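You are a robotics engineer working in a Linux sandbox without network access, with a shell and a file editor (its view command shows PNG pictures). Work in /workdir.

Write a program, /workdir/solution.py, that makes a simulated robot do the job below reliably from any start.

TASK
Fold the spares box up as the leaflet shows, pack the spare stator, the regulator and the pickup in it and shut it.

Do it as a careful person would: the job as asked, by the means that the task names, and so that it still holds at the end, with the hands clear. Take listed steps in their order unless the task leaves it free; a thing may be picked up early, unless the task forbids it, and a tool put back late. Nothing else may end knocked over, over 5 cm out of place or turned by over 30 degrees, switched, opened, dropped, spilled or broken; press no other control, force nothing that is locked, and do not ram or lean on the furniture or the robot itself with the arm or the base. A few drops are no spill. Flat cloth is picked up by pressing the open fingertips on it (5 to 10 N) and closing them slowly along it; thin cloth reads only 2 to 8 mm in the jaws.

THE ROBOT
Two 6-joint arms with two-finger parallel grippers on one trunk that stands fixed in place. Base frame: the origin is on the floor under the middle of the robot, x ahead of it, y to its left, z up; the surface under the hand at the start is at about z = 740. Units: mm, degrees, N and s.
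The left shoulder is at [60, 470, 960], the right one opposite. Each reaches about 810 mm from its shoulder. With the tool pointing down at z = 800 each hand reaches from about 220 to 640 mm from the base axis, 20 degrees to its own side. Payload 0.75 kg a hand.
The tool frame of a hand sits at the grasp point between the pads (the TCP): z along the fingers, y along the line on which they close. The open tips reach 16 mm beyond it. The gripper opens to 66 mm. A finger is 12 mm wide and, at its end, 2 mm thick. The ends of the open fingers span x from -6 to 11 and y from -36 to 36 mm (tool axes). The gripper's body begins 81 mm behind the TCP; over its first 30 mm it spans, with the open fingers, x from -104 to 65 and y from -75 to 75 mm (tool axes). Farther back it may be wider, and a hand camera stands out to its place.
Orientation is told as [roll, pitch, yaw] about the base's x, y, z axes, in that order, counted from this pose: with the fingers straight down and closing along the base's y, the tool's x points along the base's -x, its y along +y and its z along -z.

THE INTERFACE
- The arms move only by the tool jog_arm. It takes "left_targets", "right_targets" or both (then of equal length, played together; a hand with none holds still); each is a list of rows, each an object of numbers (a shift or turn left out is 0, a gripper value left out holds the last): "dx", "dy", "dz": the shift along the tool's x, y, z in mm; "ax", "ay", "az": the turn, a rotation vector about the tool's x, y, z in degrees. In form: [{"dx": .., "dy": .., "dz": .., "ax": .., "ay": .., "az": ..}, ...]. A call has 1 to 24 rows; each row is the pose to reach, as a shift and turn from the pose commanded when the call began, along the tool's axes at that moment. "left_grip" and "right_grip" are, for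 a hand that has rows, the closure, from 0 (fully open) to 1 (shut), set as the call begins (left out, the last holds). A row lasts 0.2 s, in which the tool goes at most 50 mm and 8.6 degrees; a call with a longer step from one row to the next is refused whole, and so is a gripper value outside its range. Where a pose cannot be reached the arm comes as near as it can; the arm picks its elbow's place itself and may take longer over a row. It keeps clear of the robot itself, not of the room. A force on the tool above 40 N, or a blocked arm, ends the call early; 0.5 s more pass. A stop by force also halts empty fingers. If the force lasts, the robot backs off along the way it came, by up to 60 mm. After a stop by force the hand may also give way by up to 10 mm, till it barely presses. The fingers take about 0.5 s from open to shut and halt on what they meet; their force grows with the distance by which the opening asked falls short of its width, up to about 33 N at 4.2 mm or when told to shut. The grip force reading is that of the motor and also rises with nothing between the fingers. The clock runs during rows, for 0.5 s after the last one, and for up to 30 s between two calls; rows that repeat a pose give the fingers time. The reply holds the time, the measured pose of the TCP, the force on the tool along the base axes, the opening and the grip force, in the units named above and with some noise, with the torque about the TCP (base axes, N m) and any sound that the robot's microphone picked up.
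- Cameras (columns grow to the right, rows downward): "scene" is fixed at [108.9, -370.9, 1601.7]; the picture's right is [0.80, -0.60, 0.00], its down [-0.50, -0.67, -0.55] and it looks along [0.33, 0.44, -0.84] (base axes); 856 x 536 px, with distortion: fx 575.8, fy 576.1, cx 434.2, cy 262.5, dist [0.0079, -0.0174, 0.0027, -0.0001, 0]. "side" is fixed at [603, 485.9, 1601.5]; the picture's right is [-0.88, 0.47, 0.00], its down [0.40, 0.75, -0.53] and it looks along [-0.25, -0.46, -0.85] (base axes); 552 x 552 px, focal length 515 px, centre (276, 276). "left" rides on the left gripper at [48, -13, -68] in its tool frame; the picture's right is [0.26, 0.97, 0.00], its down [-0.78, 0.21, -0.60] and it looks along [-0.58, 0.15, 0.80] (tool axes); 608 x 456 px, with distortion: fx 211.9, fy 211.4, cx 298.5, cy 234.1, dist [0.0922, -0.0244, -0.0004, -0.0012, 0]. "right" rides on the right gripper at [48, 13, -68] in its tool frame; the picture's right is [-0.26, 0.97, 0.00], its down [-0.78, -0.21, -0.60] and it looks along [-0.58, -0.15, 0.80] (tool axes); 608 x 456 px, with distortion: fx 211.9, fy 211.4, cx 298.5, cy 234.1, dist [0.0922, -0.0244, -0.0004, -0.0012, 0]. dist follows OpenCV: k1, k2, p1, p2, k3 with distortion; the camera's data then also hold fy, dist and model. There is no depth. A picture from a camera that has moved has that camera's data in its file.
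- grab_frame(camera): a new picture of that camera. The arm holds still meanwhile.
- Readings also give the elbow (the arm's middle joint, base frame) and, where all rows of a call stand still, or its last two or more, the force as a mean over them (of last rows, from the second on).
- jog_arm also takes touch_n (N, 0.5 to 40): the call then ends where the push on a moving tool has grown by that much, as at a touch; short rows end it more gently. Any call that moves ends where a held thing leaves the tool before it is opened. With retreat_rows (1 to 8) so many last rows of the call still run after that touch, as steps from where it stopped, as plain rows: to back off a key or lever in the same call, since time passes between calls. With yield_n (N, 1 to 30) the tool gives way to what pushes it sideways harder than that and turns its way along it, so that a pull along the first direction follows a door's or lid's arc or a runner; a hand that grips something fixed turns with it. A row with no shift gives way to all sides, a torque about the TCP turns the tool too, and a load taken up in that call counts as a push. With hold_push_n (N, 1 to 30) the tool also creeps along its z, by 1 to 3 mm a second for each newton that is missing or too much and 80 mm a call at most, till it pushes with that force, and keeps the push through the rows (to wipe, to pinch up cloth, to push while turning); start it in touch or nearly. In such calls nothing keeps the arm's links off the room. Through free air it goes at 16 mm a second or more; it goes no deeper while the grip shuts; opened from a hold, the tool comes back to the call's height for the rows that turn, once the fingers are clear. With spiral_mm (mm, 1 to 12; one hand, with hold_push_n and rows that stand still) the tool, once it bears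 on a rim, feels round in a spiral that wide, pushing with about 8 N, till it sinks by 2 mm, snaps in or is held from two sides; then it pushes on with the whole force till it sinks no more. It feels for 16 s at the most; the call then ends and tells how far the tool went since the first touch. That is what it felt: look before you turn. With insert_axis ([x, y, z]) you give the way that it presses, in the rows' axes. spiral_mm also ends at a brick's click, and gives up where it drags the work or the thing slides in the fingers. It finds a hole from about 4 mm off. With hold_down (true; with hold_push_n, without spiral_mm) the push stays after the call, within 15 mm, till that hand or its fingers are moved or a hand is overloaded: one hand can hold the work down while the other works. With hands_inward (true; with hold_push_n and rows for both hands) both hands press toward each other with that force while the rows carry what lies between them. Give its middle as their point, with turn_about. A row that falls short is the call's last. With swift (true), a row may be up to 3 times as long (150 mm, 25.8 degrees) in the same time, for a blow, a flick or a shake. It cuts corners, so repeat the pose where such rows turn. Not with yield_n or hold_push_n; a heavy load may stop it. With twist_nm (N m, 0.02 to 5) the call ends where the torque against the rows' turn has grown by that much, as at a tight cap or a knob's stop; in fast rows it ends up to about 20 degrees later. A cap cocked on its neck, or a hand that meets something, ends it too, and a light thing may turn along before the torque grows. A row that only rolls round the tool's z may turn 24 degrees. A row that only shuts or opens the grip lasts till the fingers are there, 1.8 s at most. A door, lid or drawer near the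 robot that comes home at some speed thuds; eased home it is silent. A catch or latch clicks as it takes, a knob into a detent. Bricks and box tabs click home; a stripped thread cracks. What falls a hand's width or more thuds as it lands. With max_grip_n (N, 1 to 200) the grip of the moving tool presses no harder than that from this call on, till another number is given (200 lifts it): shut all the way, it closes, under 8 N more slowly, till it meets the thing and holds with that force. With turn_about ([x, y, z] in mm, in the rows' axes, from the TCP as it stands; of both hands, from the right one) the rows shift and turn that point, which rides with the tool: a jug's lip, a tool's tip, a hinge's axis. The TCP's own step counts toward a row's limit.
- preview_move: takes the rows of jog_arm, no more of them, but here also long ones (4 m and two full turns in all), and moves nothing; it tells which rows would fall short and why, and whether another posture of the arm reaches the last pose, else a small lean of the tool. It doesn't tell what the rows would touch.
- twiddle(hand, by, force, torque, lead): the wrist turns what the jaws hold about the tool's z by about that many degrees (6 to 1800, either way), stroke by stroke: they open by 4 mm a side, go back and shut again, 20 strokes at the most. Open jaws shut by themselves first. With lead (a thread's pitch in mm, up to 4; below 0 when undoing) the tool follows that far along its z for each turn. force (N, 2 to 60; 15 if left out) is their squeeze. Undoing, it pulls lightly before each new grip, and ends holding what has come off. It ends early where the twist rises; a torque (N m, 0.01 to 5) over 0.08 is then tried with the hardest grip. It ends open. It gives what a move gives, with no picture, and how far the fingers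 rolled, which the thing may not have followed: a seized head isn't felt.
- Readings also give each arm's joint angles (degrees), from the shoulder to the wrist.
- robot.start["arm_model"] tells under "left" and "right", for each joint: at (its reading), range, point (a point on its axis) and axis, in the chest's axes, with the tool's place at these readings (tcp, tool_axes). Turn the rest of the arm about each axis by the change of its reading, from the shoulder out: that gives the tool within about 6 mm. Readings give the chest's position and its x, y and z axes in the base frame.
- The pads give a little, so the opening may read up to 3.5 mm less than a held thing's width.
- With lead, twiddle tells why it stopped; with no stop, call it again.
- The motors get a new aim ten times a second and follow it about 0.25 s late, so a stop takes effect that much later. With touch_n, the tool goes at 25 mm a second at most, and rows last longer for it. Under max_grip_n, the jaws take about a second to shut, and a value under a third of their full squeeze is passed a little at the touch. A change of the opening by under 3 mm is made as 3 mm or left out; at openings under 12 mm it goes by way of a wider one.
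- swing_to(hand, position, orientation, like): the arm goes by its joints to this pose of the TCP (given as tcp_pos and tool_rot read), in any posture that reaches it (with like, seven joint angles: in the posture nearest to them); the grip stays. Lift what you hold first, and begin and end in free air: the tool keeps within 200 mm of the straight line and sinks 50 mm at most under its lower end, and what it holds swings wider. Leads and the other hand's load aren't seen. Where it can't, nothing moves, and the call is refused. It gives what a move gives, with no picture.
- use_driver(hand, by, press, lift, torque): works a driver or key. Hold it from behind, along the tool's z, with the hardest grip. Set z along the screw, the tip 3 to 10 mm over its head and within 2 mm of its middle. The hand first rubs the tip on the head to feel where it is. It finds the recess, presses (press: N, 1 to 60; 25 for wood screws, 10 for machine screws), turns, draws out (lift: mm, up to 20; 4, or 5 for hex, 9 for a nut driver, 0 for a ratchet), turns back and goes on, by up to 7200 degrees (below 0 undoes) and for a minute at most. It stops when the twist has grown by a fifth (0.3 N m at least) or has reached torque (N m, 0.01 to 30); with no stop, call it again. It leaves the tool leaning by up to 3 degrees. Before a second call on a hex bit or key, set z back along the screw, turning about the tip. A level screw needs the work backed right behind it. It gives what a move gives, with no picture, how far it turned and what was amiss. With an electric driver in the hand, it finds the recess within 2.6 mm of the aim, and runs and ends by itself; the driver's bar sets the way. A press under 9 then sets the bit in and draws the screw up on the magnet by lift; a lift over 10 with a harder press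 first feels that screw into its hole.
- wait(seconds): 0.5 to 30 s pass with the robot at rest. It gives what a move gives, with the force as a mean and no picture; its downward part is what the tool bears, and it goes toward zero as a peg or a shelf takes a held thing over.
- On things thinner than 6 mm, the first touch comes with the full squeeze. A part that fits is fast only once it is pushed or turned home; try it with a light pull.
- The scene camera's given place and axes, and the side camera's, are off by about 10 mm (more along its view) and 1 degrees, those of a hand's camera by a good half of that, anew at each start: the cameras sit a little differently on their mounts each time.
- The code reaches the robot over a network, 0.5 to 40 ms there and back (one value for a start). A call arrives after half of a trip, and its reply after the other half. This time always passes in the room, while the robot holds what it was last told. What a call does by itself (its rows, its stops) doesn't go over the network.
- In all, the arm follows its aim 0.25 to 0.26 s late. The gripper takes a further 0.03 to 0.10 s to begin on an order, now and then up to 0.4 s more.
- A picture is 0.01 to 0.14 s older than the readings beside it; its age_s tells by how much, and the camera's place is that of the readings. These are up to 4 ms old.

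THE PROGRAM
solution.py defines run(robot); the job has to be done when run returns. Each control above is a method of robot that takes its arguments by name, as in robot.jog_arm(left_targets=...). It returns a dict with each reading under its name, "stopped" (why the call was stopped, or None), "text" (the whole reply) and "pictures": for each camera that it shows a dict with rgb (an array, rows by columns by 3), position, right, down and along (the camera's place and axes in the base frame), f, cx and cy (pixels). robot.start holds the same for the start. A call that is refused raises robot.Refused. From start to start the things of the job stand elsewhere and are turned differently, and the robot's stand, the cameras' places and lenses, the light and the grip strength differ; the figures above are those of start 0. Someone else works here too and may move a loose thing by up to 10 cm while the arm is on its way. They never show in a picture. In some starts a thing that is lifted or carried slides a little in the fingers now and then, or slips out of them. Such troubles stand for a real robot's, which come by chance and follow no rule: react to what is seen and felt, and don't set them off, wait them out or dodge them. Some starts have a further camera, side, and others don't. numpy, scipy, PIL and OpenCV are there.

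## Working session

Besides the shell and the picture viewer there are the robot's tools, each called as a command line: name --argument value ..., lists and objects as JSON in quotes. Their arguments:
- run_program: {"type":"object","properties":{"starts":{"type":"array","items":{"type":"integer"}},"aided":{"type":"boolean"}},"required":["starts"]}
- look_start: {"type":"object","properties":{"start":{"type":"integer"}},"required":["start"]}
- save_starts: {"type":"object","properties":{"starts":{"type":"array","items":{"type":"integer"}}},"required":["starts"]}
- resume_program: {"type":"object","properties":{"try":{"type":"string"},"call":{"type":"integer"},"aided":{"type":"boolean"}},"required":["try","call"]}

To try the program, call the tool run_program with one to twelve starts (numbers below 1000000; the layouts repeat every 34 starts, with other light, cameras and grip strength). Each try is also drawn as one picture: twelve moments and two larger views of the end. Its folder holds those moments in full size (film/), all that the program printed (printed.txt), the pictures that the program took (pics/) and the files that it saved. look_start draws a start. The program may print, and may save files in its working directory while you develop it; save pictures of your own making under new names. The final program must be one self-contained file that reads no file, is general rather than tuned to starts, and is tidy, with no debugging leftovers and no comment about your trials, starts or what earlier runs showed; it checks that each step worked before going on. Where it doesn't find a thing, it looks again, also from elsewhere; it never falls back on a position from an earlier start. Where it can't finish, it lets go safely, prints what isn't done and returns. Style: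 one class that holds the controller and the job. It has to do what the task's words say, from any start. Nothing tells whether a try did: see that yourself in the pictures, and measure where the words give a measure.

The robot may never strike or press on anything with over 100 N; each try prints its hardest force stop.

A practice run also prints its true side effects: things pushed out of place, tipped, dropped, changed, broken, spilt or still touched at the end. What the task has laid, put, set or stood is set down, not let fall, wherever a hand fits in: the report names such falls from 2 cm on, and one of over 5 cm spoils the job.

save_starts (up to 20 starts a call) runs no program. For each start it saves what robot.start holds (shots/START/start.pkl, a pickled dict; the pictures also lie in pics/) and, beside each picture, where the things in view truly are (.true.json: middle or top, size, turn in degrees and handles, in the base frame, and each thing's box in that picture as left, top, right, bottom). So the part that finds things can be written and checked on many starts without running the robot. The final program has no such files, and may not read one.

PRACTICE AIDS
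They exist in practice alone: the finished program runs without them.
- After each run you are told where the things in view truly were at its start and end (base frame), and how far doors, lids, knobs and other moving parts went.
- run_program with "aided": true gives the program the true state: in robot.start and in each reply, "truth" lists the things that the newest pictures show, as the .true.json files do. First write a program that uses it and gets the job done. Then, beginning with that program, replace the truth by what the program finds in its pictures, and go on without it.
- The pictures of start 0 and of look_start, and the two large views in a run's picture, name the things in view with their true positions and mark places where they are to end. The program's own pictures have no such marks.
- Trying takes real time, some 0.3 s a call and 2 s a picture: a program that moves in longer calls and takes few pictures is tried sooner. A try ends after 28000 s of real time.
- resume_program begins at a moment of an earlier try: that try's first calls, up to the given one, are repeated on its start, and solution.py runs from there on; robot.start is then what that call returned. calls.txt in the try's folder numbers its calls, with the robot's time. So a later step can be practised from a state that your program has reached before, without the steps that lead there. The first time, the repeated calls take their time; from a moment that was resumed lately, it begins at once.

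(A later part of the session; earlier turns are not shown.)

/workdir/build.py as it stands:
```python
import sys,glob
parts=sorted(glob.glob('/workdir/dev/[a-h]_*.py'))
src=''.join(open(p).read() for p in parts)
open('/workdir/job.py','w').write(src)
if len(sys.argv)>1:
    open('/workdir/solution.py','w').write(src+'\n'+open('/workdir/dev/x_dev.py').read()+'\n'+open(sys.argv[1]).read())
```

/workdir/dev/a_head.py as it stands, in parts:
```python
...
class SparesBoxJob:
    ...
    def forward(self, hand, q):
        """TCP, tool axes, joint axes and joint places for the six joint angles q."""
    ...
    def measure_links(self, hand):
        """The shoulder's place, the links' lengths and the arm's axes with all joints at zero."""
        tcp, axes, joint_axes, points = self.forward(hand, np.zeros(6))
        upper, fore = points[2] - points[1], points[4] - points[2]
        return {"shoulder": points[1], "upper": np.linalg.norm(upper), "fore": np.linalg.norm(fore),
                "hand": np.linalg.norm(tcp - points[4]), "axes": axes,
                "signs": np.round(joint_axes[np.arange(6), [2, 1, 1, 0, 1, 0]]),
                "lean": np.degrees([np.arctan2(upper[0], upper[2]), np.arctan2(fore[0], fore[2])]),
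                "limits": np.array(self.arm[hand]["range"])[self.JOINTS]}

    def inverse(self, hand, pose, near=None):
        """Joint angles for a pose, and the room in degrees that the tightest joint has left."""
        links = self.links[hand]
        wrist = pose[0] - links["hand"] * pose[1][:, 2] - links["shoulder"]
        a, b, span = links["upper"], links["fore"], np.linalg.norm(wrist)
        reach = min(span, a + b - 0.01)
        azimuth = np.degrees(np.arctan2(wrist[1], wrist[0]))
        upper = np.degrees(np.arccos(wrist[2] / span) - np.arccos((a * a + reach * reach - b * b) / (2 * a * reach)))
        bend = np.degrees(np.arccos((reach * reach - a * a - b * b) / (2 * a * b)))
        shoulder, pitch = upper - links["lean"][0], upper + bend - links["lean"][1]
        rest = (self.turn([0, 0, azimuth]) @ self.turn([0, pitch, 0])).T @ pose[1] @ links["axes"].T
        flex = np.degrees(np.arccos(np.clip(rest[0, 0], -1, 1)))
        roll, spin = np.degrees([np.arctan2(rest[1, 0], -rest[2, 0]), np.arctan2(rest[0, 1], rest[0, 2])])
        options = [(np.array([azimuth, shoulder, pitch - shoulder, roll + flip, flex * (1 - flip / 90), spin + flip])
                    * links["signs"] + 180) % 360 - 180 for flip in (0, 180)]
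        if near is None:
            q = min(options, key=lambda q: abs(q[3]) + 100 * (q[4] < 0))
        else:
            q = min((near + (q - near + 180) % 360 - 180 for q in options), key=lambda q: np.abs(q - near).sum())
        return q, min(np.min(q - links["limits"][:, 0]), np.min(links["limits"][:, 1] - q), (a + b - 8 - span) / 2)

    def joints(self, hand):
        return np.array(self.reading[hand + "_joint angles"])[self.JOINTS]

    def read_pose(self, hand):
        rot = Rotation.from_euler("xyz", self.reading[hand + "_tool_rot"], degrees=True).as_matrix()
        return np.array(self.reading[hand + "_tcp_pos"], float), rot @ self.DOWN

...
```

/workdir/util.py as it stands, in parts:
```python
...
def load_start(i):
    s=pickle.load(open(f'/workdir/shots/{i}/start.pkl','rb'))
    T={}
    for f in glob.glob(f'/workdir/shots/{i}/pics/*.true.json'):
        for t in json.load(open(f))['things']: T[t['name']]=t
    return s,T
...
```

```bash
cd /workdir && cat dev/b_motion.py && cat dev/x_dev.py && cat dev/e1.py
```

```text
    # ------------------------------------------------------------------ motion

    STIFFNESS = np.radians([60.0, 200.0, 190.0, 15.0, 60.0, 10.0])  # N m a degree

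    def setup_motion(self):
        """Each joint trails its command by a sag, and by a play against the way that it last went."""
        self.command = {h: self.read_pose(h) for h in self.HANDS}
        self.aim = {h: self.joints(h) for h in self.HANDS}
        self.way = {h: np.zeros(6) for h in self.HANDS}
        self.push = {h: np.zeros(3) for h in self.HANDS}
        self.trail = {h: np.zeros((6, 2)) for h in self.HANDS}
        self.trail_cov = {h: np.tile(np.diag([0.3, 0.1]) ** 2, (6, 1, 1)) for h in self.HANDS}

    def between(self, a, b, share):
        return a[0] + share * (b[0] - a[0]), self.turn(share * self.turn_of(b[1] @ a[1].T)) @ a[1]

    def gap(self, a, b):
        """Shift and turn from pose a to pose b."""
        return np.r_[b[0] - a[0], self.turn_of(b[1] @ a[1].T)]

    def note(self, reply):
        self.reading.update(reply)
        return reply

    def offsets(self, hand):
        return self.state[self.slot[hand][:6]]

    def aimed(self, hand):
        """The true pose at which the hand was last aimed."""
        return self.forward(hand, self.aim[hand] + self.offsets(hand))[:2]

    def lead(self, hand, q, way, push):
        """By how much the command has to lie ahead of the angles q to get there and push."""
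        p, _, J = self.jacobian(hand, q)
        out = np.linalg.norm((p - self.links[hand]["shoulder"])[:2]) / 500
        sag = np.array([0, 0.25 - 0.6 * out ** 2, 0, 0, 0, 0]) + self.trail[hand][:, 0]
        play = np.array([0.35, 0.3 + 0.5 * out ** 2, 0.42, 0.1, 0.12, 0.3]) + self.trail[hand][:, 1]
        return sag + np.maximum(play, 0) * way + np.degrees(J[:3].T) @ push / 1000 / self.STIFFNESS

    def send(self, rows, **options):
        """Plays rows of poses, as the readings would show them. Returns False if they were cut short."""
        targets = {}
        for hand, poses in rows.items():
            p0, R0 = self.command[hand]
            steps = [np.r_[R0.T @ (p - p0), self.turn_of(R0.T @ R)].tolist() for p, R in poses]
            targets[hand + "_targets"] = [dict(zip(("dx", "dy", "dz", "ax", "ay", "az"), s)) for s in steps]
        reply = self.note(self.robot.jog_arm(**targets, **options))
        done = not reply["stopped"] and "short" not in reply["text"]
        for hand, poses in rows.items():
            self.command[hand] = poses[-1] if done else self.read_pose(hand)
            if not done:
                self.aim[hand], self.way[hand], self.push[hand] = self.joints(hand), np.zeros(6), np.zeros(3)
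                self.trail_cov[hand][:, 0, 0] += 0.5
        return done

    def drive(self, courses, push=None, free=False, rest=0, **options):
        """Leads the joints through rows of angles. With free, what they miss by is taken as friction."""
        rows = {}
        for hand, course in courses.items():
            force = np.asarray((push or {}).get(hand, np.zeros(3)), float)
            forces = force if force.ndim == 2 else [force] * len(course)
            rows[hand] = []
            for q, force in zip(course, forces):
                step = q - self.aim[hand]
                self.way[hand] = np.clip(self.way[hand] + step / 0.04, -1, 1)
                self.trail_cov[hand][:, 0, 0] += 0.001 * np.abs(step[:3]).sum()
                self.aim[hand], self.push[hand] = q, force
                rows[hand].append(self.forward(hand, q + self.lead(hand, q, self.way[hand], force))[:2])
        rows = self.subdivide({h: self.command[h] for h in rows}, rows, 49, 8.4)
        rows = {hand: poses + poses[-1:] * rest for hand, poses in rows.items()}
        for first in range(0, len(next(iter(rows.values()))), 24):
            if not self.send({hand: poses[first:first + 24] for hand, poses in rows.items()}, **options):
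                return False
        for hand in courses if free else ():
            for j, miss in enumerate(self.joint_miss(hand)):
                H, P = np.array([1, self.way[hand][j]]), self.trail_cov[hand][j] + np.diag([0.06, 0.02]) ** 2
                gain = P @ H / (H @ P @ H + 0.05 ** 2)
                self.trail[hand][j] = np.clip(self.trail[hand][j] + gain * miss, (-2, -0.4), (2, 0.4))
                self.trail_cov[hand][j] = P - np.outer(gain, H @ P)
        return True

    def joint_miss(self, hand):
        return self.aim[hand] - self.joints(hand)

    def subdivide(self, starts, paths, step, turn):
        """Cuts paths of equal length into rows of at most step mm and turn degrees."""
        rows = {hand: [] for hand in paths}
        for k in range(len(next(iter(paths.values())))):
            ends = {h: (path[k - 1] if k else starts[h], path[k]) for h, path in paths.items()}
            gaps = [self.gap(*pair) for pair in ends.values()]
            count = max(max(np.linalg.norm(g[:3]) / step, np.linalg.norm(g[3:]) / turn, 0.1) for g in gaps)
            count = int(np.ceil(count))
            for hand, pair in ends.items():
                rows[hand] += [self.between(*pair, (i + 1) / count) for i in range(count)]
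        return rows

    def move(self, paths, step=8.0, **options):
        """Moves hands along straight lines through true poses, step mm a row."""
        courses = {}
        for hand, poses in self.subdivide({h: self.aimed(h) for h in paths}, paths, step, 5).items():
            q, courses[hand] = self.aim[hand] + self.offsets(hand), []
            for pose in poses:
                q = self.inverse(hand, pose, q)[0]
                courses[hand].append(q - self.offsets(hand))
        return self.drive(courses, **options)

    def travel(self, targets, **options):
        """Moves hands through free air by their joints, easing in at the end."""
        ends = {h: self.inverse(h, pose)[0] - self.offsets(h) for h, pose in targets.items()}
        count = int(max(np.max(np.abs(ends[h] - self.aim[h]) / (3, 3, 4, 7, 6, 7.5)) for h in ends)) + 1
        shares = np.r_[np.arange(1, count), count - 0.4, count - 0.1, count] / count
        courses = {h: [self.aim[h] + s * (q - self.aim[h]) for s in shares] for h, q in ends.items()}
        return self.drive(courses, free=True, **options)

    def miss(self, hand):
        """From where the fingertips are to where they were aimed."""
        (p0, R0), (p1, R1) = self.pose(hand), self.aimed(hand)
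        return p1 - p0 + self.TIP * (R1[:, 2] - R0[:, 2])

    def settle(self, *hands, within=1.0):
        """Corrects the command until hands in free air are where they were aimed."""
        for _ in range(6):
            hands = [h for h in hands if np.linalg.norm(self.miss(h)) > within]
            if not hands:
                return True
            for hand in hands:
                miss = self.joint_miss(hand)
                self.way[hand] = np.where(np.abs(miss) > (0.07, 0.07, 0.1, 0.3, 0.2, 0.6), np.sign(miss), self.way[hand])
            self.drive({h: [self.aim[h]] for h in hands}, free=True)
        return False

    def synchronise(self, hand):
        """Tells the arm its pose in absolute terms, so that its command is exactly known."""
        p, R = self.read_pose(hand)
        orientation = Rotation.from_matrix(R @ self.DOWN).as_euler("xyz", degrees=True)
        self.note(self.robot.swing_to(hand=hand, position=p.tolist(), orientation=orientation.tolist(),
                                      like=list(self.reading[hand + "_joint angles"])))
        self.command[hand], self.aim[hand] = (p, R), self.joints(hand)

    def grip(self, hand, width, **options):
        closure = {hand + "_grip": float(np.clip(1 - width / 66.0, 0, 1))}
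        self.send({hand: [self.command[hand]]}, **closure, **options)

    def level_frame(self):
        return self.box_frame()[0], self.turn([0, 0, self.state[self.slot["box"][5]]])

    def at(self, point, R, side=0.0):
        """The TCP pose that puts the fingertip at y = side on a point, both given in the box frame."""
        origin, axes = self.level_frame()
        return origin + axes @ (np.asarray(point, float) - R @ (0, side, self.TIP)), axes @ R

    def tip(self, hand, side=0.0):
        """Where the fingertip at y = side is in the box frame."""
        (p, R), (origin, axes) = self.pose(hand), self.level_frame()
        return axes.T @ (p + R @ (0, side, self.TIP) - origin)

    def force(self, vector):
        """A force given in the box frame, along the base's axes."""
        return np.asarray(vector, float) @ self.level_frame()[1].T

import pickle, os, time
np.set_printoptions(precision=1,suppress=True,linewidth=220)
class Spy:
    def __init__(s,robot): s.r=robot; s.start=robot.start; s.Refused=robot.Refused; s.n=0; s.log=[]; s.truth={}; s.job=None
    def __getattr__(s,name):
        f=getattr(s.r,name)
        def g(**kw):
            r=f(**kw); s.n+=1
            for t in r.get('truth') or []: s.truth[t['name'].replace('spares box ','')]=dict(t,call=s.n)
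            s.log.append((s.n,name,kw,{k:v for k,v in r.items() if k not in('pictures','truth','text')},dict(s.job.command) if s.job else None))
            if r.get('stopped') or 'short' in r['text'] or 'sound' in r['text'] or 'heard' in r['text']:
                print('   #',s.n,[l[:170] for l in r['text'].split('\n') if not l.startswith(('left_','right_','time','left joints','right joints','chest'))])
            return r
        return g
TN={'side-':'left side','side+':'right side','front ear-':'left front ear','front ear+':'right front ear','back ear-':'left back ear','back ear+':'right back ear','front':'front wall','top':'wall top','inner':'inner wall','back':'back wall','lid':'lid','wing-':'left lid wing','wing+':'right lid wing','flap':'lid flap'}
class Dev(SparesBoxJob):
    def __init__(s,robot,ck=None):
        spy=Spy(robot)
        if ck:
            d=pickle.load(open(ck,'rb')); s.__dict__.update(d['job']); s.robot=spy; spy.n=d['n']; spy.truth=d['truth']; s.note({k:v for k,v in robot.start.items() if k!='pictures'})
        else: super().__init__(spy)
        spy.job=s; s.views=[]
    def ck(s,name):
        pickle.dump({'job':{k:v for k,v in s.__dict__.items() if k not in('robot','views')},'n':s.robot.n,'truth':s.robot.truth},open(f'ck_{name}.pkl','wb')); print('CK',name,s.robot.n,s.reading['time_s'])
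    def grab(s,cam):
        v=super().grab(cam)
        s.views.append((s.robot.n,{k:x for k,x in v.items() if k not in('colour','light','warm')},s.state.copy(),s.cov.copy(),{k:dict(x) for k,x in s.robot.truth.items()},{h:s.reading[h+'_width'] for h in s.HANDS}))
        return v
    def dump(s): pickle.dump((s.robot.log,s.views,{k:v for k,v in s.__dict__.items() if k not in('robot','views')}),open('log.pkl','wb'))
    def T(s,*cams,tag=''):
        for c in cams or ('scene',): s.grab(c)
        t=s.robot.truth; b=t.get('spares box',{})
        print('T',s.robot.n,tag,'box',b.get('centre'),b.get('yaw'),b.get('tilt'),' '.join(f"{k}={t[v]['now']:.0f}{'' if t[v]['call']>s.robot.n-len(cams or [1]) else '?'}" for k,v in TN.items() if v in t and abs(t[v]['now'])>.5))
    def H(s,h,tag='',side=0):
        print('H',s.robot.n,tag,h,'tip',s.tip(h,side),'miss',s.level_frame()[1].T@s.miss(h),'F',s.level_frame()[1].T@s.reading[h+'_contact_force'],'w',s.reading[h+'_width'])
    def quick_start(s):
        V=[s.prepare(k,p) for k,p in s.robot.start['pictures'].items()]
        for h in s.HANDS: s.synchronise(h)
        s.search_blank(V); r=s.fit(V,(40,30,20,12,8,5,3,2,1.5)); s.state=r['state']
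        g=s.state.copy(); c=s.box_frame()[0]
        for h,sg in (('left',1),('right',-1)):
            o='right' if h=='left' else 'left'
            s.travel({o:(np.array([350,-sg*300,950.]),s.tool(0))})
            W=[]
            for (x,y,z,yaw,tilt,az) in ((330,60,900,0,0,0),(330,0,850,-80,30,-90),(380,110,850,70,0,0)):
                s.travel({h:(np.array([x,c[1]*.5+sg*y,z]),s.tool(sg*yaw,tilt,sg*az))}); W.append(s.grab(h))
            V+=W; assert s.calibrate_mount(dict(W[0],light=np.max([w['light'] for w in W],0)))
        s.loosen(s.slot['box'][[0,1,5]],[30,30,8]); 
        for k in ('left','right'): s.state[s.slot[k][:6]]=0
        for k in s.fixed_cameras: s.state[s.slot[k]]=0
        r=s.fit(V,(30,20,12,8,5,3,2,1.5),guess=g); s.accept(r)
        print('cal',r['count'],r['share'],s.state[:24],s.state[s.slot['box']])
def run(robot):
    j=Dev(robot); j.quick_start(); j.T('scene','side')
    j.grip('right',0)
    Rr=j.tool(-90,25,90)
    j.travel({'right':j.at((-10,-20,40),Rr),'left':j.at((160,0,40),j.tool(0))})
    j.H('left');j.H('right'); j.settle('left','right'); j.H('left');j.H('right')
    for ax in range(3):
        for d in (3,9,3,-9,0):
            j.move({'left':[j.at(np.array([160,0,40])+np.eye(3)[ax]*d,j.tool(0))]},step=3); print(ax,d,j.miss('left'),end='; ')
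        print()
    j.move({'right':[j.at((-10,-20,8),Rr)]},free=True); j.settle('right'); j.H('right')
    j.move({'right':[j.at((-10,-20,3),Rr)]},step=2,push={'right':(0,0,-8)},rest=1); j.H('right','press')
    Rl=j.tool(90,10,180); sd=-33
    j.travel({'left':j.at((156,10,30),Rl,sd)}); j.move({'left':[j.at((156,10,6),Rl,sd)]},free=True); j.H('left','pre',sd); j.settle('left'); j.H('left','settled',sd)
    j.ck('held')
    j.move({'left':[j.at((156,10,0),Rl,sd)]},step=2,push={'left':(0,0,-1.5)}); j.H('left','touch',sd)
    j.move({'left':[j.at((147,10,0),Rl,sd)]},step=2,push={'left':j.force((-3,0,-1))}); j.H('left','edge',sd); j.T('left','scene')
    for a in (5,10,20,35,50,70,90):
        c,s=np.cos(np.radians(a)),np.sin(np.radians(a))
        j.move({'left':[j.at((96.5+50*c,10,50*s-2*(1-c)*0),Rl,sd)]},step=3,push={'left':j.force((-3*c*c,0,0))}); j.H('left',f'a{a}',sd); j.T('scene')
    j.T('left','side')
    j.move({'left':[j.at((150,10,70),Rl,sd)]}); j.T('scene','left','side')
    j.dump()
```

```bash
cd /workdir && cat dev/c_vision.py && cat util.py mont.py
```

```text
    # ------------------------------------------------------------------ model and pictures

    def setup_model(self):
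        """The estimated state: each arm's and camera's errors, the box's pose and its creases."""
        spreads = {h: [1.2, 1.2, 1.2, 2.5, 2.5, 2.5, 6, 6, 6, 0.5, 0.5, 0.5] for h in self.HANDS}
        spreads.update({c: [12, 12, 12, 0.9, 0.9, 0.9] for c in self.fixed_cameras})
        spreads["box"] = [30, 30, 0.05, 0.02, 0.02, 8]
        spreads["creases"] = [0.05] * len(self.CREASES)
        ends = np.cumsum([len(s) for s in spreads.values()])
        self.slot = {k: np.arange(e - len(s), e) for (k, s), e in zip(spreads.items(), ends)}
        self.slot.update(zip(self.CREASES, self.slot["creases"]))
        self.state = np.zeros(ends[-1])
        self.cov = np.diag(np.concatenate(list(spreads.values())) ** 2)
        self.state[self.slot["box"][2]] = self.TABLE
        self.faces, marks = {}, []
        for index, (name, panel) in enumerate(self.PANELS.items()):
            corners = np.array(panel[3], float)
            faces = [(0, 0, 1, self.CARD), (0, 0, -1, 0)]
            for a, b in zip(corners, np.roll(corners, -1, 0)):
                length = np.linalg.norm(b - a)
                t = (b - a) / length
                faces.append((t[1], -t[0], 0, t[1] * a[0] - t[0] * a[1]))
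                if length > 9:
                    for s in np.linspace(3, length - 3, max(2, int(length / 5))):
                        marks += [(index, *(a + t * s), z, *t, 0) for z in (0, self.CARD)]
            self.faces[name] = np.array(faces, float)
        self.marks = np.array(marks)

    def box_frame(self, state=None):
        box = (self.state if state is None else state)[self.slot["box"]]
        return box[:3].copy(), self.turn([0, 0, box[5]]) @ self.turn([box[3], box[4], 0])

    def panel_frames(self, state=None):
        """For each panel the shift and turn from the flat blank's coordinates to the base frame."""
        state = self.state if state is None else state
        frames = {"floor": self.box_frame(state)}
        for name in self.CREASES:
            parent, point, axis, _ = self.PANELS[name]
            p, R = frames[parent]
            fold = self.turn(np.r_[axis, 0] * state[self.slot[name]])
            point = np.r_[point, self.CARD / 2]
            frames[name] = p + R @ (point - fold @ point), R @ fold
        return frames

    def place_marks(self, marks, state):
        frames = list(self.panel_frames(state).values())
        index = marks[:, 0].astype(int)
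        p, R = np.array([f[0] for f in frames])[index], np.array([f[1] for f in frames])[index]
        return p + np.einsum("nij,nj->ni", R, marks[:, 1:4]), np.einsum("nij,nj->ni", R, marks[:, 4:7])

    def camera_mount(self, hand, picture):
        R = self.read_pose(hand)[1]
        axes = np.array([picture["right"], picture["down"], picture["along"]]).T
        return np.array([47.5, -12.7 if hand == "left" else 12.7, -68.0]), R.T @ axes

    def prepare(self, camera, picture):
        """Adds to a picture the arm's posture and the channels in which the card stands out."""
        view = dict(picture, camera=camera)
        view["axes"] = np.array([picture["right"], picture["down"], picture["along"]], float).T
        if camera in self.HANDS:
            view["q"] = self.joints(camera)
        rgb = cv2.GaussianBlur(picture["rgb"].astype(np.float32), (0, 0), 0.7)
        light, spread = rgb.mean(2), np.ptp(rgb, axis=2) / (rgb.mean(2) + 1)
        pale = (spread < 0.25) & (light < 250)
        white = np.median(rgb[pale & (light >= np.percentile(light[pale], 80))], axis=0)
        view["colour"] = rgb = rgb / np.maximum(white, 0.8 * np.percentile(light, 98) * white / white.mean())
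        view["light"] = rgb.mean(2)
        view["warm"] = (rgb[..., 0] - rgb[..., 2]) / (rgb.sum(2) + 0.12)
        return view

    def grab(self, camera):
        return self.prepare(camera, self.robot.grab_frame(camera=camera)["pictures"][camera])

    def camera_pose(self, view, state=None, jitter=np.zeros(6)):
        """Where the camera of a view truly was."""
        errors = (self.state if state is None else state)[self.slot[view["camera"]]]
        if view["camera"] not in self.HANDS:
            return view["position"] + errors[:3], self.turn(errors[3:]) @ view["axes"]
        shift, axes = self.mount[view["camera"]]
        R = view["axes"] @ axes.T
        p, R = self.corrected(view["camera"], (view["position"] - R @ shift, R), view["q"], errors[:6])
        R = self.turn(jitter[3:]) @ R
        return p + jitter[:3] + R @ (shift + errors[6:9]), R @ self.turn(errors[9:]) @ axes

    @staticmethod
    def project(view, eye, points):
        c = (points - eye[0]) @ eye[1]
        depth = np.maximum(c[..., 2], 1e-3)
        x, y = c[..., 0] / depth, c[..., 1] / depth
        k1, k2, p1, p2, k3 = view.get("dist", np.zeros(5))
        r = np.minimum(x * x + y * y, 3.5)
        g = 1 + r * (k1 + r * (k2 + r * k3))
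        return np.stack([view["f"] * (x * g + 2 * p1 * x * y + p2 * (r + 2 * x * x)) + view["cx"] - 0.5,
                         view.get("fy", view["f"]) * (y * g + p1 * (r + 2 * y * y) + 2 * p2 * x * y)
                         + view["cy"] - 0.5], -1)

    @staticmethod
    def rays(view, eye, pixels):
        K = np.array([[view["f"], 0, view["cx"] - 0.5], [0, view.get("fy", view["f"]), view["cy"] - 0.5], [0, 0, 1]])
        flat = cv2.undistortPoints(np.asarray(pixels, float).reshape(-1, 1, 2), K,
                                   np.asarray(view.get("dist", np.zeros(5)), float))[:, 0]
        return np.c_[flat, np.ones(len(flat))] @ eye[1].T

    @staticmethod
    def sample(image, pixels, outside=0.0):
        return map_coordinates(image, [pixels[..., 1], pixels[..., 0]], order=1, cval=outside)

    def cast(self, frames, origin, rays):
        """What each ray meets first: 1 for plain card, -1 for its blue outside, 0 for nothing; and how far off."""
        label, nearest = np.zeros(len(rays)), np.full(len(rays), np.inf)
        for name, (p, R) in frames.items():
            faces = self.faces[name]
            normals = faces[:, :3] @ R.T
            slope = rays @ normals.T + 1e-12
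            t = (faces[:, 3] - normals @ (origin - p)) / slope
            entry = np.where(slope < 0, t, -np.inf)
            near = entry.max(1)
            hit = (near < np.where(slope > 0, t, np.inf).min(1)) & (near > 0) & (near < nearest)
            nearest[hit] = near[hit]
            label[hit] = np.where(entry[hit].argmax(1) == 1, -1, 1)
        return label, nearest

    def find_edges(self, view, state, jitter, reach):
        """Matches the model's visible colour edges to the picture, searching up to reach mm to both sides."""
        eye = self.camera_pose(view, state, jitter)
        points, tangents = self.place_marks(self.marks, state)
        pixel = self.project(view, eye, points)
        depth = (points - eye[0]) @ eye[1][:, 2]
        along = self.project(view, eye, points + tangents) - pixel
        size = np.linalg.norm(along, axis=1) + 1e-9
        keep = (depth > 25) & np.all((pixel > 4) & (pixel < np.array(view["warm"].shape[::-1]) - 5), 1)
        keep &= size * depth / view["f"] > 0.15
        index = np.flatnonzero(keep)
        pixel, depth = pixel[index], depth[index]
        normal = along[index, ::-1] * (1, -1) / size[index, None]
        if not len(index):
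            return index, pixel, normal, depth, 0
        probes = pixel[:, None] + normal[:, None] * np.array([-3, -0.3, 0.3, 3])[:, None]
        label, far = self.cast(self.panel_frames(state), eye[0], self.rays(view, eye, probes))
        label, far = label.reshape(-1, 4), far.reshape(-1, 4)
        keep = (label[:, 0] == label[:, 1]) & (label[:, 2] == label[:, 3]) & (label[:, 1] != label[:, 2])
        keep &= far[:, 1:3].min(1) > depth - 4
        index, pixel, normal, depth, label = index[keep], pixel[keep], normal[keep], depth[keep], label[keep]
        if not len(index):
            return index, pixel, normal, depth, 0
        limit = np.clip(reach * view["f"] / depth, 2.5, 45)[:, None]
        steps = np.arange(-np.ceil(limit.max()) - 3, np.ceil(limit.max()) + 3.1, 0.5)
        line = pixel[:, None] + normal[:, None] * steps[:, None]
        warm, light = self.sample(view["warm"], line), self.sample(view["light"], line)
        plausible = {1: (warm > 0.07) & (light > 0.1), 0: (np.abs(warm) < 0.08) & (light > 0.42), -1: warm < -0.09}
        before, after = (sum((label[:, k] == key)[:, None] & mask for key, mask in plausible.items()) for k in (1, 2))
        rise = (warm[:, 8:-4] + warm[:, 10:-2] - warm[:, 2:-10] - warm[:, 4:-8]) / 2
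        steps = steps[6:-6]
        score = rise * np.sign(label[:, 2] - label[:, 1])[:, None]
        gated = score * before[:, :-12] * after[:, 12:] * (np.abs(steps) <= limit) * (1 - 0.4 * np.abs(steps) / limit)
        best = gated.argmax(1)
        peak = score[np.arange(len(best)), best][:, None]
        weight = np.clip(score - 0.6 * peak, 0, None) * (np.abs(np.arange(len(steps)) - best[:, None]) < 6)
        shift = (weight * steps).sum(1) / (weight.sum(1) + 1e-9)
        found = gated.max(1) > 0.025
        open_to_view = (light[:, len(light[0]) // 2 - 6] > 0.25) | (light[:, len(light[0]) // 2 + 6] > 0.25) | found
        return (index[found], (pixel + normal * shift[:, None])[found], normal[found], depth[found],
                int(open_to_view.sum()))

    def fit(self, views, reaches=(12, 8, 5, 3, 2, 1.5), guess=None):
        """Refines the state on the views. Returns it with its covariance and the edges that agree."""
        n = len(self.state)
        jitters = np.tile([0.7, 0.7, 0.7, 0.25, 0.25, 0.25], len(views))
        prior = np.zeros((n + len(jitters),) * 2)
        prior[:n, :n] = np.linalg.inv(self.cov)
        prior[n:, n:] = np.diag(jitters ** -2.0)
        mean = np.r_[self.state, 0 * jitters]
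        x = np.r_[self.state if guess is None else guess, 0 * jitters]
        for reach in reaches:
            terms = []
            for k, view in enumerate(views):
                own = np.arange(n + 6 * k, n + 6 * k + 6)
                index, target, normal, depth, seen = self.find_edges(view, x[:n], x[own], reach)
                terms.append((view, own, self.marks[index], target, normal, depth, seen))
            agree = np.zeros(len(self.PANELS))
            for repeat in range(2):
                info, pull = prior.copy(), prior @ (mean - x)
                for view, own, marks, target, normal, depth, _ in terms:
                    if len(marks) < 6:
                        continue
                    eye, points = self.camera_pose(view, x[:n], x[own]), self.place_marks(marks, x[:n])[0]
                    miss = np.sum((self.project(view, eye, points) - target) * normal, 1)
                    J = np.zeros((len(miss), len(x)))
                    for j in np.r_[self.slot[view["camera"]], own, self.slot["box"], self.slot["creases"]]:
                        y = x.copy()
                        y[j] += 0.05
                        if self.slot["box"][0] <= j < n:
                            moved = self.project(view, eye, self.place_marks(marks, y[:n])[0])
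                        else:
                            moved = self.project(view, self.camera_pose(view, y[:n], y[own]), points)
                        J[:, j] = (np.sum((moved - target) * normal, 1) - miss) / 0.05
                    pixels_per_mm = view["f"] / depth
                    scale = np.maximum(0.7, 0.3 * reach * pixels_per_mm)
                    weight = 1 / (1 + (miss / scale) ** 2) ** 2 / (1.0 + pixels_per_mm ** 2)
                    info += J.T @ (J * weight[:, None])
                    pull -= J.T @ (weight * miss)
                    if repeat:
                        np.add.at(agree, marks[np.abs(miss) < np.maximum(1, pixels_per_mm), 0].astype(int), 1)
                x = x + np.linalg.solve(info, pull)
        return {"state": x[:n], "cov": np.linalg.inv(info)[:n, :n], "agree": dict(zip(self.PANELS, agree)),
                "count": agree.sum(), "share": agree.sum() / max(1, sum(t[-1] for t in terms))}

    def accept(self, result):
        self.state, self.cov = result["state"], result["cov"]

    def loosen(self, slots, spreads):
        """Forgets what was known about some of the state, down to the given spreads."""
        slots = np.atleast_1d(slots)
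        self.cov[slots, :] = self.cov[:, slots] = 0
        self.cov[slots, slots] = np.square(spreads)

    def table_map(self, view, xs, ys, height=0.0):
        """Pixels of a grid of points over the table."""
        points = np.stack(np.broadcast_arrays(xs[None], ys[:, None], self.TABLE + height), -1)
        return self.project(view, self.camera_pose(view), points)

    def search_blank(self, views):
        """Finds the flat blank anywhere on the table by its outline."""
        xs, ys = np.arange(-200, 1000, 5.0), np.arange(-750, 900, 5.0)
        votes = np.zeros((len(ys), len(xs)), np.float32)
        for view in views:
            pixels = self.table_map(view, xs, ys)
            warm, light = self.sample(view["warm"], pixels), self.sample(view["light"], pixels)
            votes += 1.0 * ((warm > 0.1) & (light > 0.2)) - 1.0 * ((warm < 0.06) & (light > 0.5))
        best = (-np.inf,)
        for yaw in np.arange(-180, 180, 3.0):
            shape = np.zeros((151, 151), np.uint8)
            for panel in self.PANELS.values():
                corners = np.array(panel[3]) @ self.turn([0, 0, yaw])[:2, :2].T / 5 + 75
                cv2.fillConvexPoly(shape, np.round(corners * 16).astype(np.int32), 1, shift=4)
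            template = 2.0 * shape - cv2.dilate(shape, np.ones((11, 11), np.uint8))
            _, score, _, (i, j) = cv2.minMaxLoc(cv2.matchTemplate(votes, template.astype(np.float32), cv2.TM_CCORR))
            best = max(best, (score, xs[i + 75], ys[j + 75], yaw))
        self.state[self.slot["box"][[0, 1, 5]]] = best[1:]
        self.loosen(self.slot["box"][[0, 1, 5]], [30, 30, 8])

    def fingertip_pixels(self, view):
        """The corners of the two open fingertips nearest to the camera, in its picture."""
        hand = view["camera"]
        dark = cv2.morphologyEx((view["light"] < 0.3).astype(np.uint8), cv2.MORPH_OPEN, np.ones((2, 2), np.uint8))
        labels = cv2.connectedComponents(dark)[1]
        found = []
        for side in (-1, 1):
            tip, behind = self.project(view, self.mount[hand], np.array([[6, 33 * side, 16.0], [6, 46 * side, -12]]))
            x, y = behind.astype(int)
            patch = labels[y - 10:y + 25, x - 15:x + 15]
            if not patch.any():
                return None
            pixels = np.argwhere(labels == np.bincount(patch[patch > 0]).argmax())[:, ::-1]
            pixels = pixels[np.linalg.norm(pixels - tip, axis=1) < 70]
            if len(pixels) < 100:
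                return None
            outward = (tip - behind) / np.linalg.norm(tip - behind) + (0, -0.9)
            found.append(pixels[np.argsort(pixels @ outward)[-2:]].mean(0))
        return np.array(found)

    def calibrate_mount(self, view):
        """Sets the camera's place on the hand from the open fingertips that it shows."""
        hand, pixels = view["camera"], self.fingertip_pixels(view)
        if pixels is None:
            return False
        half = self.reading[hand + "_width"] / 2
        tips = np.array([[6, -half, self.TIP], [6, half, self.TIP]])
        slots, (shift, axes) = self.slot[hand][6:], self.mount[hand]

        def predict(errors):
            return self.project(view, (shift + errors[:3], self.turn(errors[3:]) @ axes), tips).ravel()

        state = self.state
        for _ in range(4):
            J = np.zeros((4, len(state)))
            J[:, slots] = np.array([predict(state[slots] + d) - predict(state[slots]) for d in np.eye(6) * 0.1]).T * 10
            miss = pixels.ravel() - predict(state[slots]) + J @ (state - self.state)
            spread = J @ self.cov @ J.T + np.eye(4)
            gain = self.cov @ J.T @ np.linalg.inv(spread)
            state = self.state + gain @ miss
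        if miss @ np.linalg.solve(spread, miss) > 30:
            return False
        self.state, self.cov = state, self.cov - gain @ J @ self.cov
        return True

import pickle,json,numpy as np,cv2,glob
from scipy.spatial.transform import Rotation as Rot
np.set_printoptions(precision=2,suppress=True,linewidth=200)
def load_start(i):
    s=pickle.load(open(f'/workdir/shots/{i}/start.pkl','rb'))
    T={}
    for f in glob.glob(f'/workdir/shots/{i}/pics/*.true.json'):
        for t in json.load(open(f))['things']: T[t['name']]=t
    return s,T
def load_pic(f):
    p=json.load(open(f[:-4]+'.json')); p['rgb']=cv2.imread(f)[:,:,::-1].copy()
    for k in ('position','right','down','along'): p[k]=np.array(p[k])
    return p
def proj(p,X):
    R=np.array([p['right'],p['down'],p['along']]); c=(X-p['position'])@R.T
    x,y=c[...,0]/c[...,2],c[...,1]/c[...,2]
    k1,k2,p1,p2,k3=p.get('dist',np.zeros(5)); r=x*x+y*y; g=1+k1*r+k2*r*r+k3*r**3
    return np.stack([p['f']*(x*g+2*p1*x*y+p2*(r+2*x*x))+p['cx'],p.get('fy',p['f'])*(y*g+p1*(r+2*y*y)+2*p2*x*y)+p['cy']],-1)
def box_pose(T):
    b=T['spares box']; c=np.array(b['centre']); a=np.radians(b['yaw'])
    if 'spares box lid' in T and 'spares box front wall' in T:
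        d=np.array(T['spares box lid']['centre'])-T['spares box front wall']['centre']; a=np.arctan2(d[1],d[0])-np.pi/2
    return c,a
import sys,cv2,numpy as np,glob,os
def mont(files,out,cols=3,w=600,crop=None):
    ims=[]
    for f in files:
        im=cv2.imread(f)
        if crop: im=im[crop[1]:crop[3],crop[0]:crop[2]]
        im=cv2.resize(im,(w,int(im.shape[0]*w/im.shape[1])),interpolation=cv2.INTER_CUBIC if w>im.shape[1] else cv2.INTER_AREA)
        cv2.putText(im,os.path.basename(f)[:-4],(5,22),0,.7,(0,0,255),2); ims.append(im)
    rows=[]
    for j in range(0,len(ims),cols):
        r=ims[j:j+cols]; H=max(i.shape[0] for i in r)
        r=[np.vstack([i,np.zeros((H-i.shape[0],w,3),np.uint8)]) for i in r]
        while len(r)<cols: r.append(np.zeros((H,w,3),np.uint8))
        rows.append(np.hstack(r))
    cv2.imwrite(out,np.vstack(rows))
if __name__=='__main__':
    a=sys.argv[1:]; cols=3;w=600;crop=None
    while a[0].startswith('-'):
        if a[0]=='-c': cols=int(a[1])
        if a[0]=='-w': w=int(a[1])
        if a[0]=='-k': crop=[int(x) for x in a[1].split(',')]
        a=a[2:]
    mont(a,'m.png',cols,w,crop)
```

```bash
cd /workdir && python3 - <<'E'
s=open('dev/a_head.py').read()
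s=s.replace("[2, 1, 1, 0, 1, 0]])","[2, 1, 1, 2, 1, 2]])")
s=s.replace("""        flex = np.degrees(np.arccos(np.clip(rest[0, 0], -1, 1)))
        roll, spin = np.degrees([np.arctan2(rest[1, 0], -rest[2, 0]), np.arctan2(rest[0, 1], rest[0, 2])])
""","""        flex = np.degrees(np.arccos(np.clip(rest[2, 2], -1, 1)))
        roll, spin = np.degrees([np.arctan2(rest[1, 2], rest[0, 2]), np.arctan2(rest[2, 1], -rest[2, 0])])
""")
open('dev/a_head.py','w').write(s)
E
python3 build.py dev/e1.py
cat > t10.py <<'E'
from util import *
import job
class R: pass
s,T=load_start(0); r=R(); r.start=s
j=job.SparesBoxJob(r)
for h in j.HANDS:
    print(j.links[h])
    q=j.joints(h); print(q, j.inverse(h,j.forward(h,q)[:2]), j.inverse(h,j.read_pose(h)))
    rng=np.random.default_rng(0); worst=0
    for k in range(200):
        qq=q+rng.uniform(-40,40,6)
        e=j.inverse(h,j.forward(h,qq)[:2],qq+1)[0]-qq
        worst=max(worst,abs(e).max())
    print(worst)
E
python3 t10.py
```

```text
{'shoulder': array([ 60., 470., 960.]), 'upper': np.float64(305.8770668095271), 'fore': np.float64(299.95951393663483), 'hand': np.float64(199.75022475545885), 'axes': array([[ 1.,  0., -0.],
       [-0.,  1.,  0.],
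       [ 0., -0.,  1.]]), 'signs': array([-1.,  1.,  1., -1.,  1., -1.]), 'lean': array([11.23, -0.  ]), 'limits': array([[-175.,  175.],
       [-104.,   70.],
       [   2.,  178.],
       [-175.,  175.],
       [-105.,  126.],
       [-175.,  175.]])}
[61.2 22.  62.8  0.  96.5 61. ] (array([61.2 , 22.  , 62.8 ,  0.  , 96.49, 61.01]), np.float64(26.1563818694043)) (array([61.26, 21.97, 62.85,  0.04, 96.46, 61.02]), np.float64(26.212973549440335))
0.068462021066793
{'shoulder': array([  60., -470.,  960.]), 'upper': np.float64(305.84062843252207), 'fore': np.float64(300.0132830388587), 'hand': np.float64(199.7434854008242), 'axes': array([[ 1., -0., -0.],
       [ 0.,  1., -0.],
       [ 0., -0.,  1.]]), 'signs': array([1., 1., 1., 1., 1., 1.]), 'lean': array([11.23, -0.  ]), 'limits': array([[-175.,  175.],
       [-104.,   70.],
       [   2.,  178.],
       [-175.,  175.],
       [-105.,  126.],
       [-175.,  175.]])}
[28.2 11.5 88.6  0.  81.1 28. ] (array([28.21, 11.48, 88.63,  0.  , 81.1 , 28.01]), np.float64(44.904961825162104)) (array([28.23, 11.47, 88.7 , -0.04, 81.04, 27.98]), np.float64(44.96358253962114))
0.07273509387630384
```

View /workdir/leaf.png

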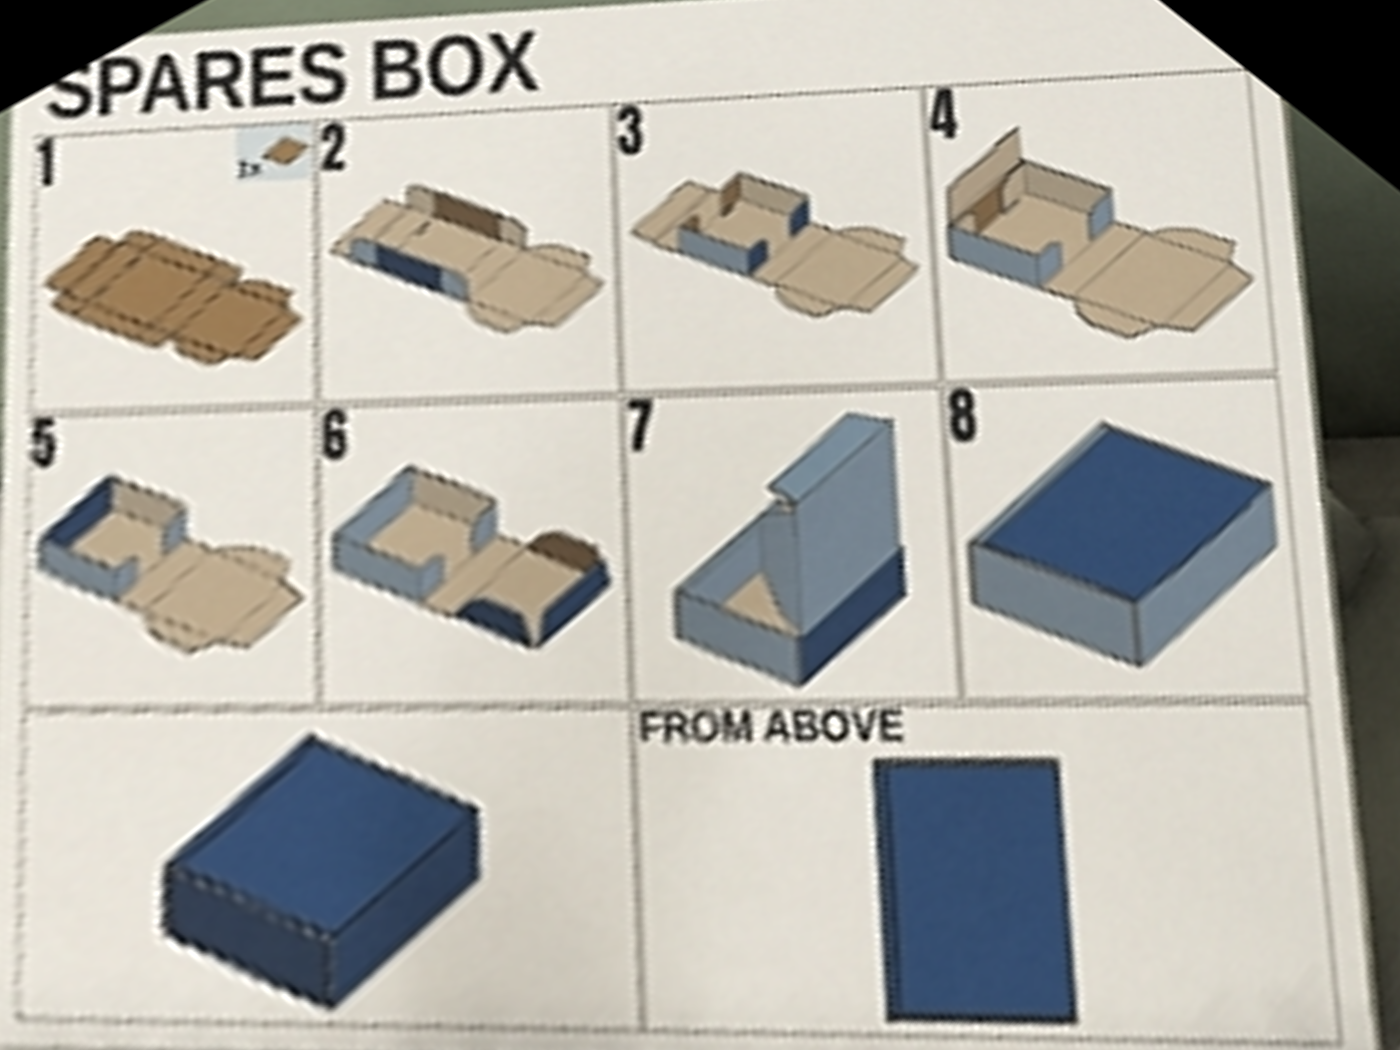

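View /workdir/start0/pics/000_scene.png

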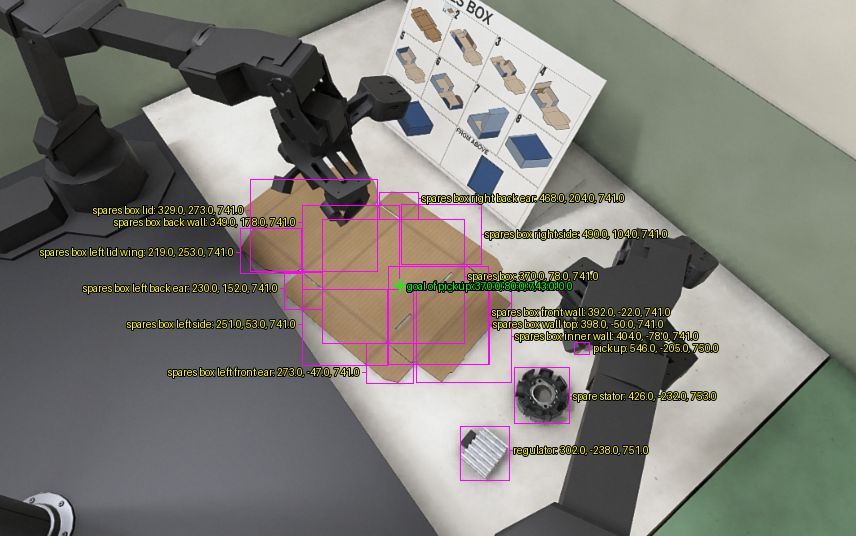

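run_program --starts '[5]' --aided true

```text
start 5: the program ran to its end; ended at 94 s after 73 calls; force stops 0; side effects: kit box is still touched; picture: runs/008_start5/film.png
truly, at the start (base frame, mm): spares box middle [319.0, 71.0, 741.0], turned 8.0 degrees; spare stator middle [540.0, -284.0, 753.0], turned 108.0 degrees; spares box inside top [318.0, 73.0, 743.0], turned 8.0 degrees; regulator middle [420.0, -217.0, 751.0], turned -24.0 degrees; pickup middle [379.0, -342.0, 750.0], turned 74.0 degrees; spares box inner wall middle [340.0, -87.0, 741.0], turned to -0.0 degrees (shut 90.0, open 0.0); spares box front wall middle [332.0, -31.0, 741.0], turned to -0.0 degrees (shut 90.0, open 0.0); spares box wall top middle [336.0, -59.0, 741.0], turned to -0.0 degrees (shut 90.0, open 0.0); spares box left front ear middle [211.0, -47.0, 741.0], turned to -0.0 degrees (shut 90.0, open 0.0); spares box left side middle [198.0, 55.0, 741.0], turned to -0.0 degrees (shut 90.0, open 0.0); spares box back wall middle [305.0, 172.0, 741.0], turned to -0.0 degrees (shut 90.0, open 0.0); spares box right front ear middle [453.0, -15.0, 741.0], turned to -0.0 degrees (shut 90.0, open 0.0); spares box right side middle [440.0, 87.0, 741.0], turned to 0.0 degrees (shut 90.0, open 0.0); spares box left back ear middle [184.0, 156.0, 741.0], turned to 0.0 degrees (shut 90.0, open 0.0); spares box right back ear middle [426.0, 188.0, 741.0], turned to 0.0 degrees (shut 90.0, open 0.0); spares box lid middle [292.0, 268.0, 741.0], turned to 0.0 degrees (shut 90.0, open 0.0)
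truly, at the end (base frame, mm): spares box middle [318.0, 72.0, 741.0], turned 8.0 degrees; spare stator middle [540.0, -284.0, 753.0], turned 108.0 degrees; spares box inside top [318.0, 74.0, 743.0], turned 8.0 degrees; regulator middle [420.0, -217.0, 751.0], turned -24.0 degrees; pickup middle [379.0, -342.0, 750.0], turned 74.0 degrees; spares box front wall middle [333.0, -29.0, 741.0], turned to 0.0 degrees (shut 90.0, open 0.0); spares box right side middle [439.0, 90.0, 741.0], turned to 0.0 degrees (shut 90.0, open 0.0); spares box wall top middle [337.0, -57.0, 742.0], turned to -0.0 degrees (shut 90.0, open 0.0); spares box left side middle [197.0, 55.0, 742.0], turned to 0.0 degrees (shut 90.0, open 0.0); spares box right back ear middle [424.0, 191.0, 741.0], turned to 0.0 degrees (shut 90.0, open 0.0); spares box back wall middle [304.0, 174.0, 741.0], turned to 0.0 degrees (shut 90.0, open 0.0); spares box inner wall middle [341.0, -85.0, 742.0], turned to -0.0 degrees (shut 90.0, open 0.0); spares box left front ear middle [212.0, -46.0, 742.0], turned to 0.0 degrees (shut 90.0, open 0.0); spares box right front ear middle [454.0, -12.0, 742.0], turned to 0.0 degrees (shut 90.0, open 0.0); spares box left back ear middle [183.0, 156.0, 742.0], turned to 0.0 degrees (shut 90.0, open 0.0); spares box right lid wing middle [399.0, 289.0, 742.0], turned to -0.0 degrees (shut 90.0, open 0.0)
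truly, parts that move: spares box inner wall turns from 90 (shut) to 0 (open) degrees: -0 at the start, -0 to -0 on the way, -0 at the end; spares box front wall turns from 90 (shut) to 0 (open) degrees: -0 at the start, -0 to -0 on the way, 0 at the end; spares box wall top turns from 90 (shut) to 0 (open) degrees: -0 at the start, -0 to -0 on the way, -0 at the end; spares box left front ear turns from 90 (shut) to 0 (open) degrees: -0 at the start, -0 to -0 on the way, 0 at the end; spares box left side turns from 90 (shut) to 0 (open) degrees: -0 at the start, -0 to -0 on the way, 0 at the end; spares box back wall turns from 90 (shut) to 0 (open) degrees: -0 at the start, -0 to -0 on the way, 0 at the end; spares box right front ear turns from 90 (shut) to 0 (open) degrees: -0 at the start, -0 to -0 on the way, 0 at the end; spares box right side turns from 90 (shut) to 0 (open) degrees: 0 at the start, 0 to 3.8 on the way, 0 at the end
cal 1379.0 0.748642779587405 [ 1.5 -0.5  0.8 -1.6 -2.8  2.2 -5.5 -3.2  0.6 -0.1  0.1 -0.6 -0.9 -0.3  0.8  0.9  0.7  1.5 -1.7 -9.6 -0.4  0.3  0.7  0.3] [319.4  69.8 740.    0.    0.    7.2]
T 19  box [319.0, 71.0, 741.0] 8.0 0 
H 21  left tip [158.3  -0.8  37.9] miss [1.6 0.9 2.1] F [-4.3  4.5  0.8] w 65.9
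H 21  right tip [ -8.4 -20.4  40.1] miss [-1.5  0.6  0. ] F [0.7 0.4 1. ] w 0.0
H 24  left tip [160.4   0.   41. ] miss [-0.5  0.  -1. ] F [ 4.  -3.9 -1.7] w 65.9
H 24  right tip [-10.  -19.8  41. ] miss [ 0.   0.  -0.9] F [-2.5 -4.   0.2] w 0.0
0 3 [ 0.4 -1.3  1.9]; 0 9 [ 0.7 -1.2  1.2]; 0 3 [-1.5 -0.7 -0.6]; 0 -9 [-1.7 -0.4 -0.3]; 0 0 [ 0.5 -0.6  2.3]; 
1 3 [-1.1 -1.3  0.4]; 1 9 [-0.7 -0.7  0.2]; 1 3 [ 1.1 -1.1  1.3]; 1 -9 [-0.  -0.6  2. ]; 1 0 [0.  0.6 0.3]; 
2 3 [0.  0.4 0.3]; 2 9 [-0.1  0.3  0.3]; 2 3 [ 1.9 -1.8  3.2]; 2 -9 [ 0.1  0.1 -1.6]; 2 0 [-0.5 -0.4  0.5]; 
H 42  right tip [-10.8 -20.    7.8] miss [0.8 0.3 0.3] F [-2.8 -2.8  1.2] w 0.0
H 43 press right tip [-10.7 -20.8   4.8] miss [ 0.7  1.  -1.7] F [-5.4 -5.8 18.2] w 0.0
H 45 pre left tip [157.   10.    6.8] miss [-1.2 -0.2 -0.7] F [-0.1  0.   1.6] w 65.9
H 49 settled left tip [155.8  10.4   5.2] miss [ 0.  -0.5  0.7] F [-3.3  3.   1.2] w 65.9
CK held 49 77.5
H 50 touch left tip [156.4  10.5   3. ] miss [-0.6 -0.6 -3. ] F [-3.6  4.2  6.3] w 65.4
H 51 edge left tip [146.9   8.    3.3] miss [-0.1  2.3 -3.5] F [ 7.6 -4.3  1.1] w 65.9
T 53  box [319.0, 71.0, 741.0] 8.0 0 
H 54 a5 left tip [146.6   8.1   3.7] miss [-0.5  2.2  0.4] F [ 8.2 -3.7 -3.7] w 65.9
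T 55  box [319.0, 71.0, 741.0] 8.0 0 
H 56 a10 left tip [146.2   8.3   6.5] miss [-0.6  2.   2. ] F [ 9.4 -4.8 -3.7] w 65.9
T 57  box [319.0, 72.0, 741.0] 8.0 0 side+=4
H 58 a20 left tip [129.6   1.9  15.2] miss [13.6  7.8  1.4] F [ 3.1 -5.4 -2.3] w 65.9
T 59  box [318.0, 72.0, 741.0] 8.0 0 
H 60 a35 left tip [126.7   2.9  25.6] miss [10.5  6.8  2.5] F [ 3.9 -4.9 -2.6] w 65.9
T 61  box [318.0, 72.0, 741.0] 8.0 0 
H 62 a50 left tip [123.1   6.   36.6] miss [5.3 4.  1.5] F [ 4.4 -5.5 -2.4] w 65.9
T 63  box [318.0, 72.0, 741.0] 8.0 0 
H 64 a70 left tip [112.3   9.8  45.5] miss [1.1 0.3 1.3] F [ 3.7 -4.1 -1.2] w 65.9
T 65  box [318.0, 72.0, 741.0] 8.0 0 
H 66 a90 left tip [96.6 10.  49.8] miss [-0.2  0.1  0.4] F [ 3.1 -4.  -1.2] w 65.9
T 67  box [318.0, 72.0, 741.0] 8.0 0 
T 69  box [318.0, 72.0, 741.0] 8.0 0 
T 73  box [318.0, 72.0, 741.0] 8.0 0
```

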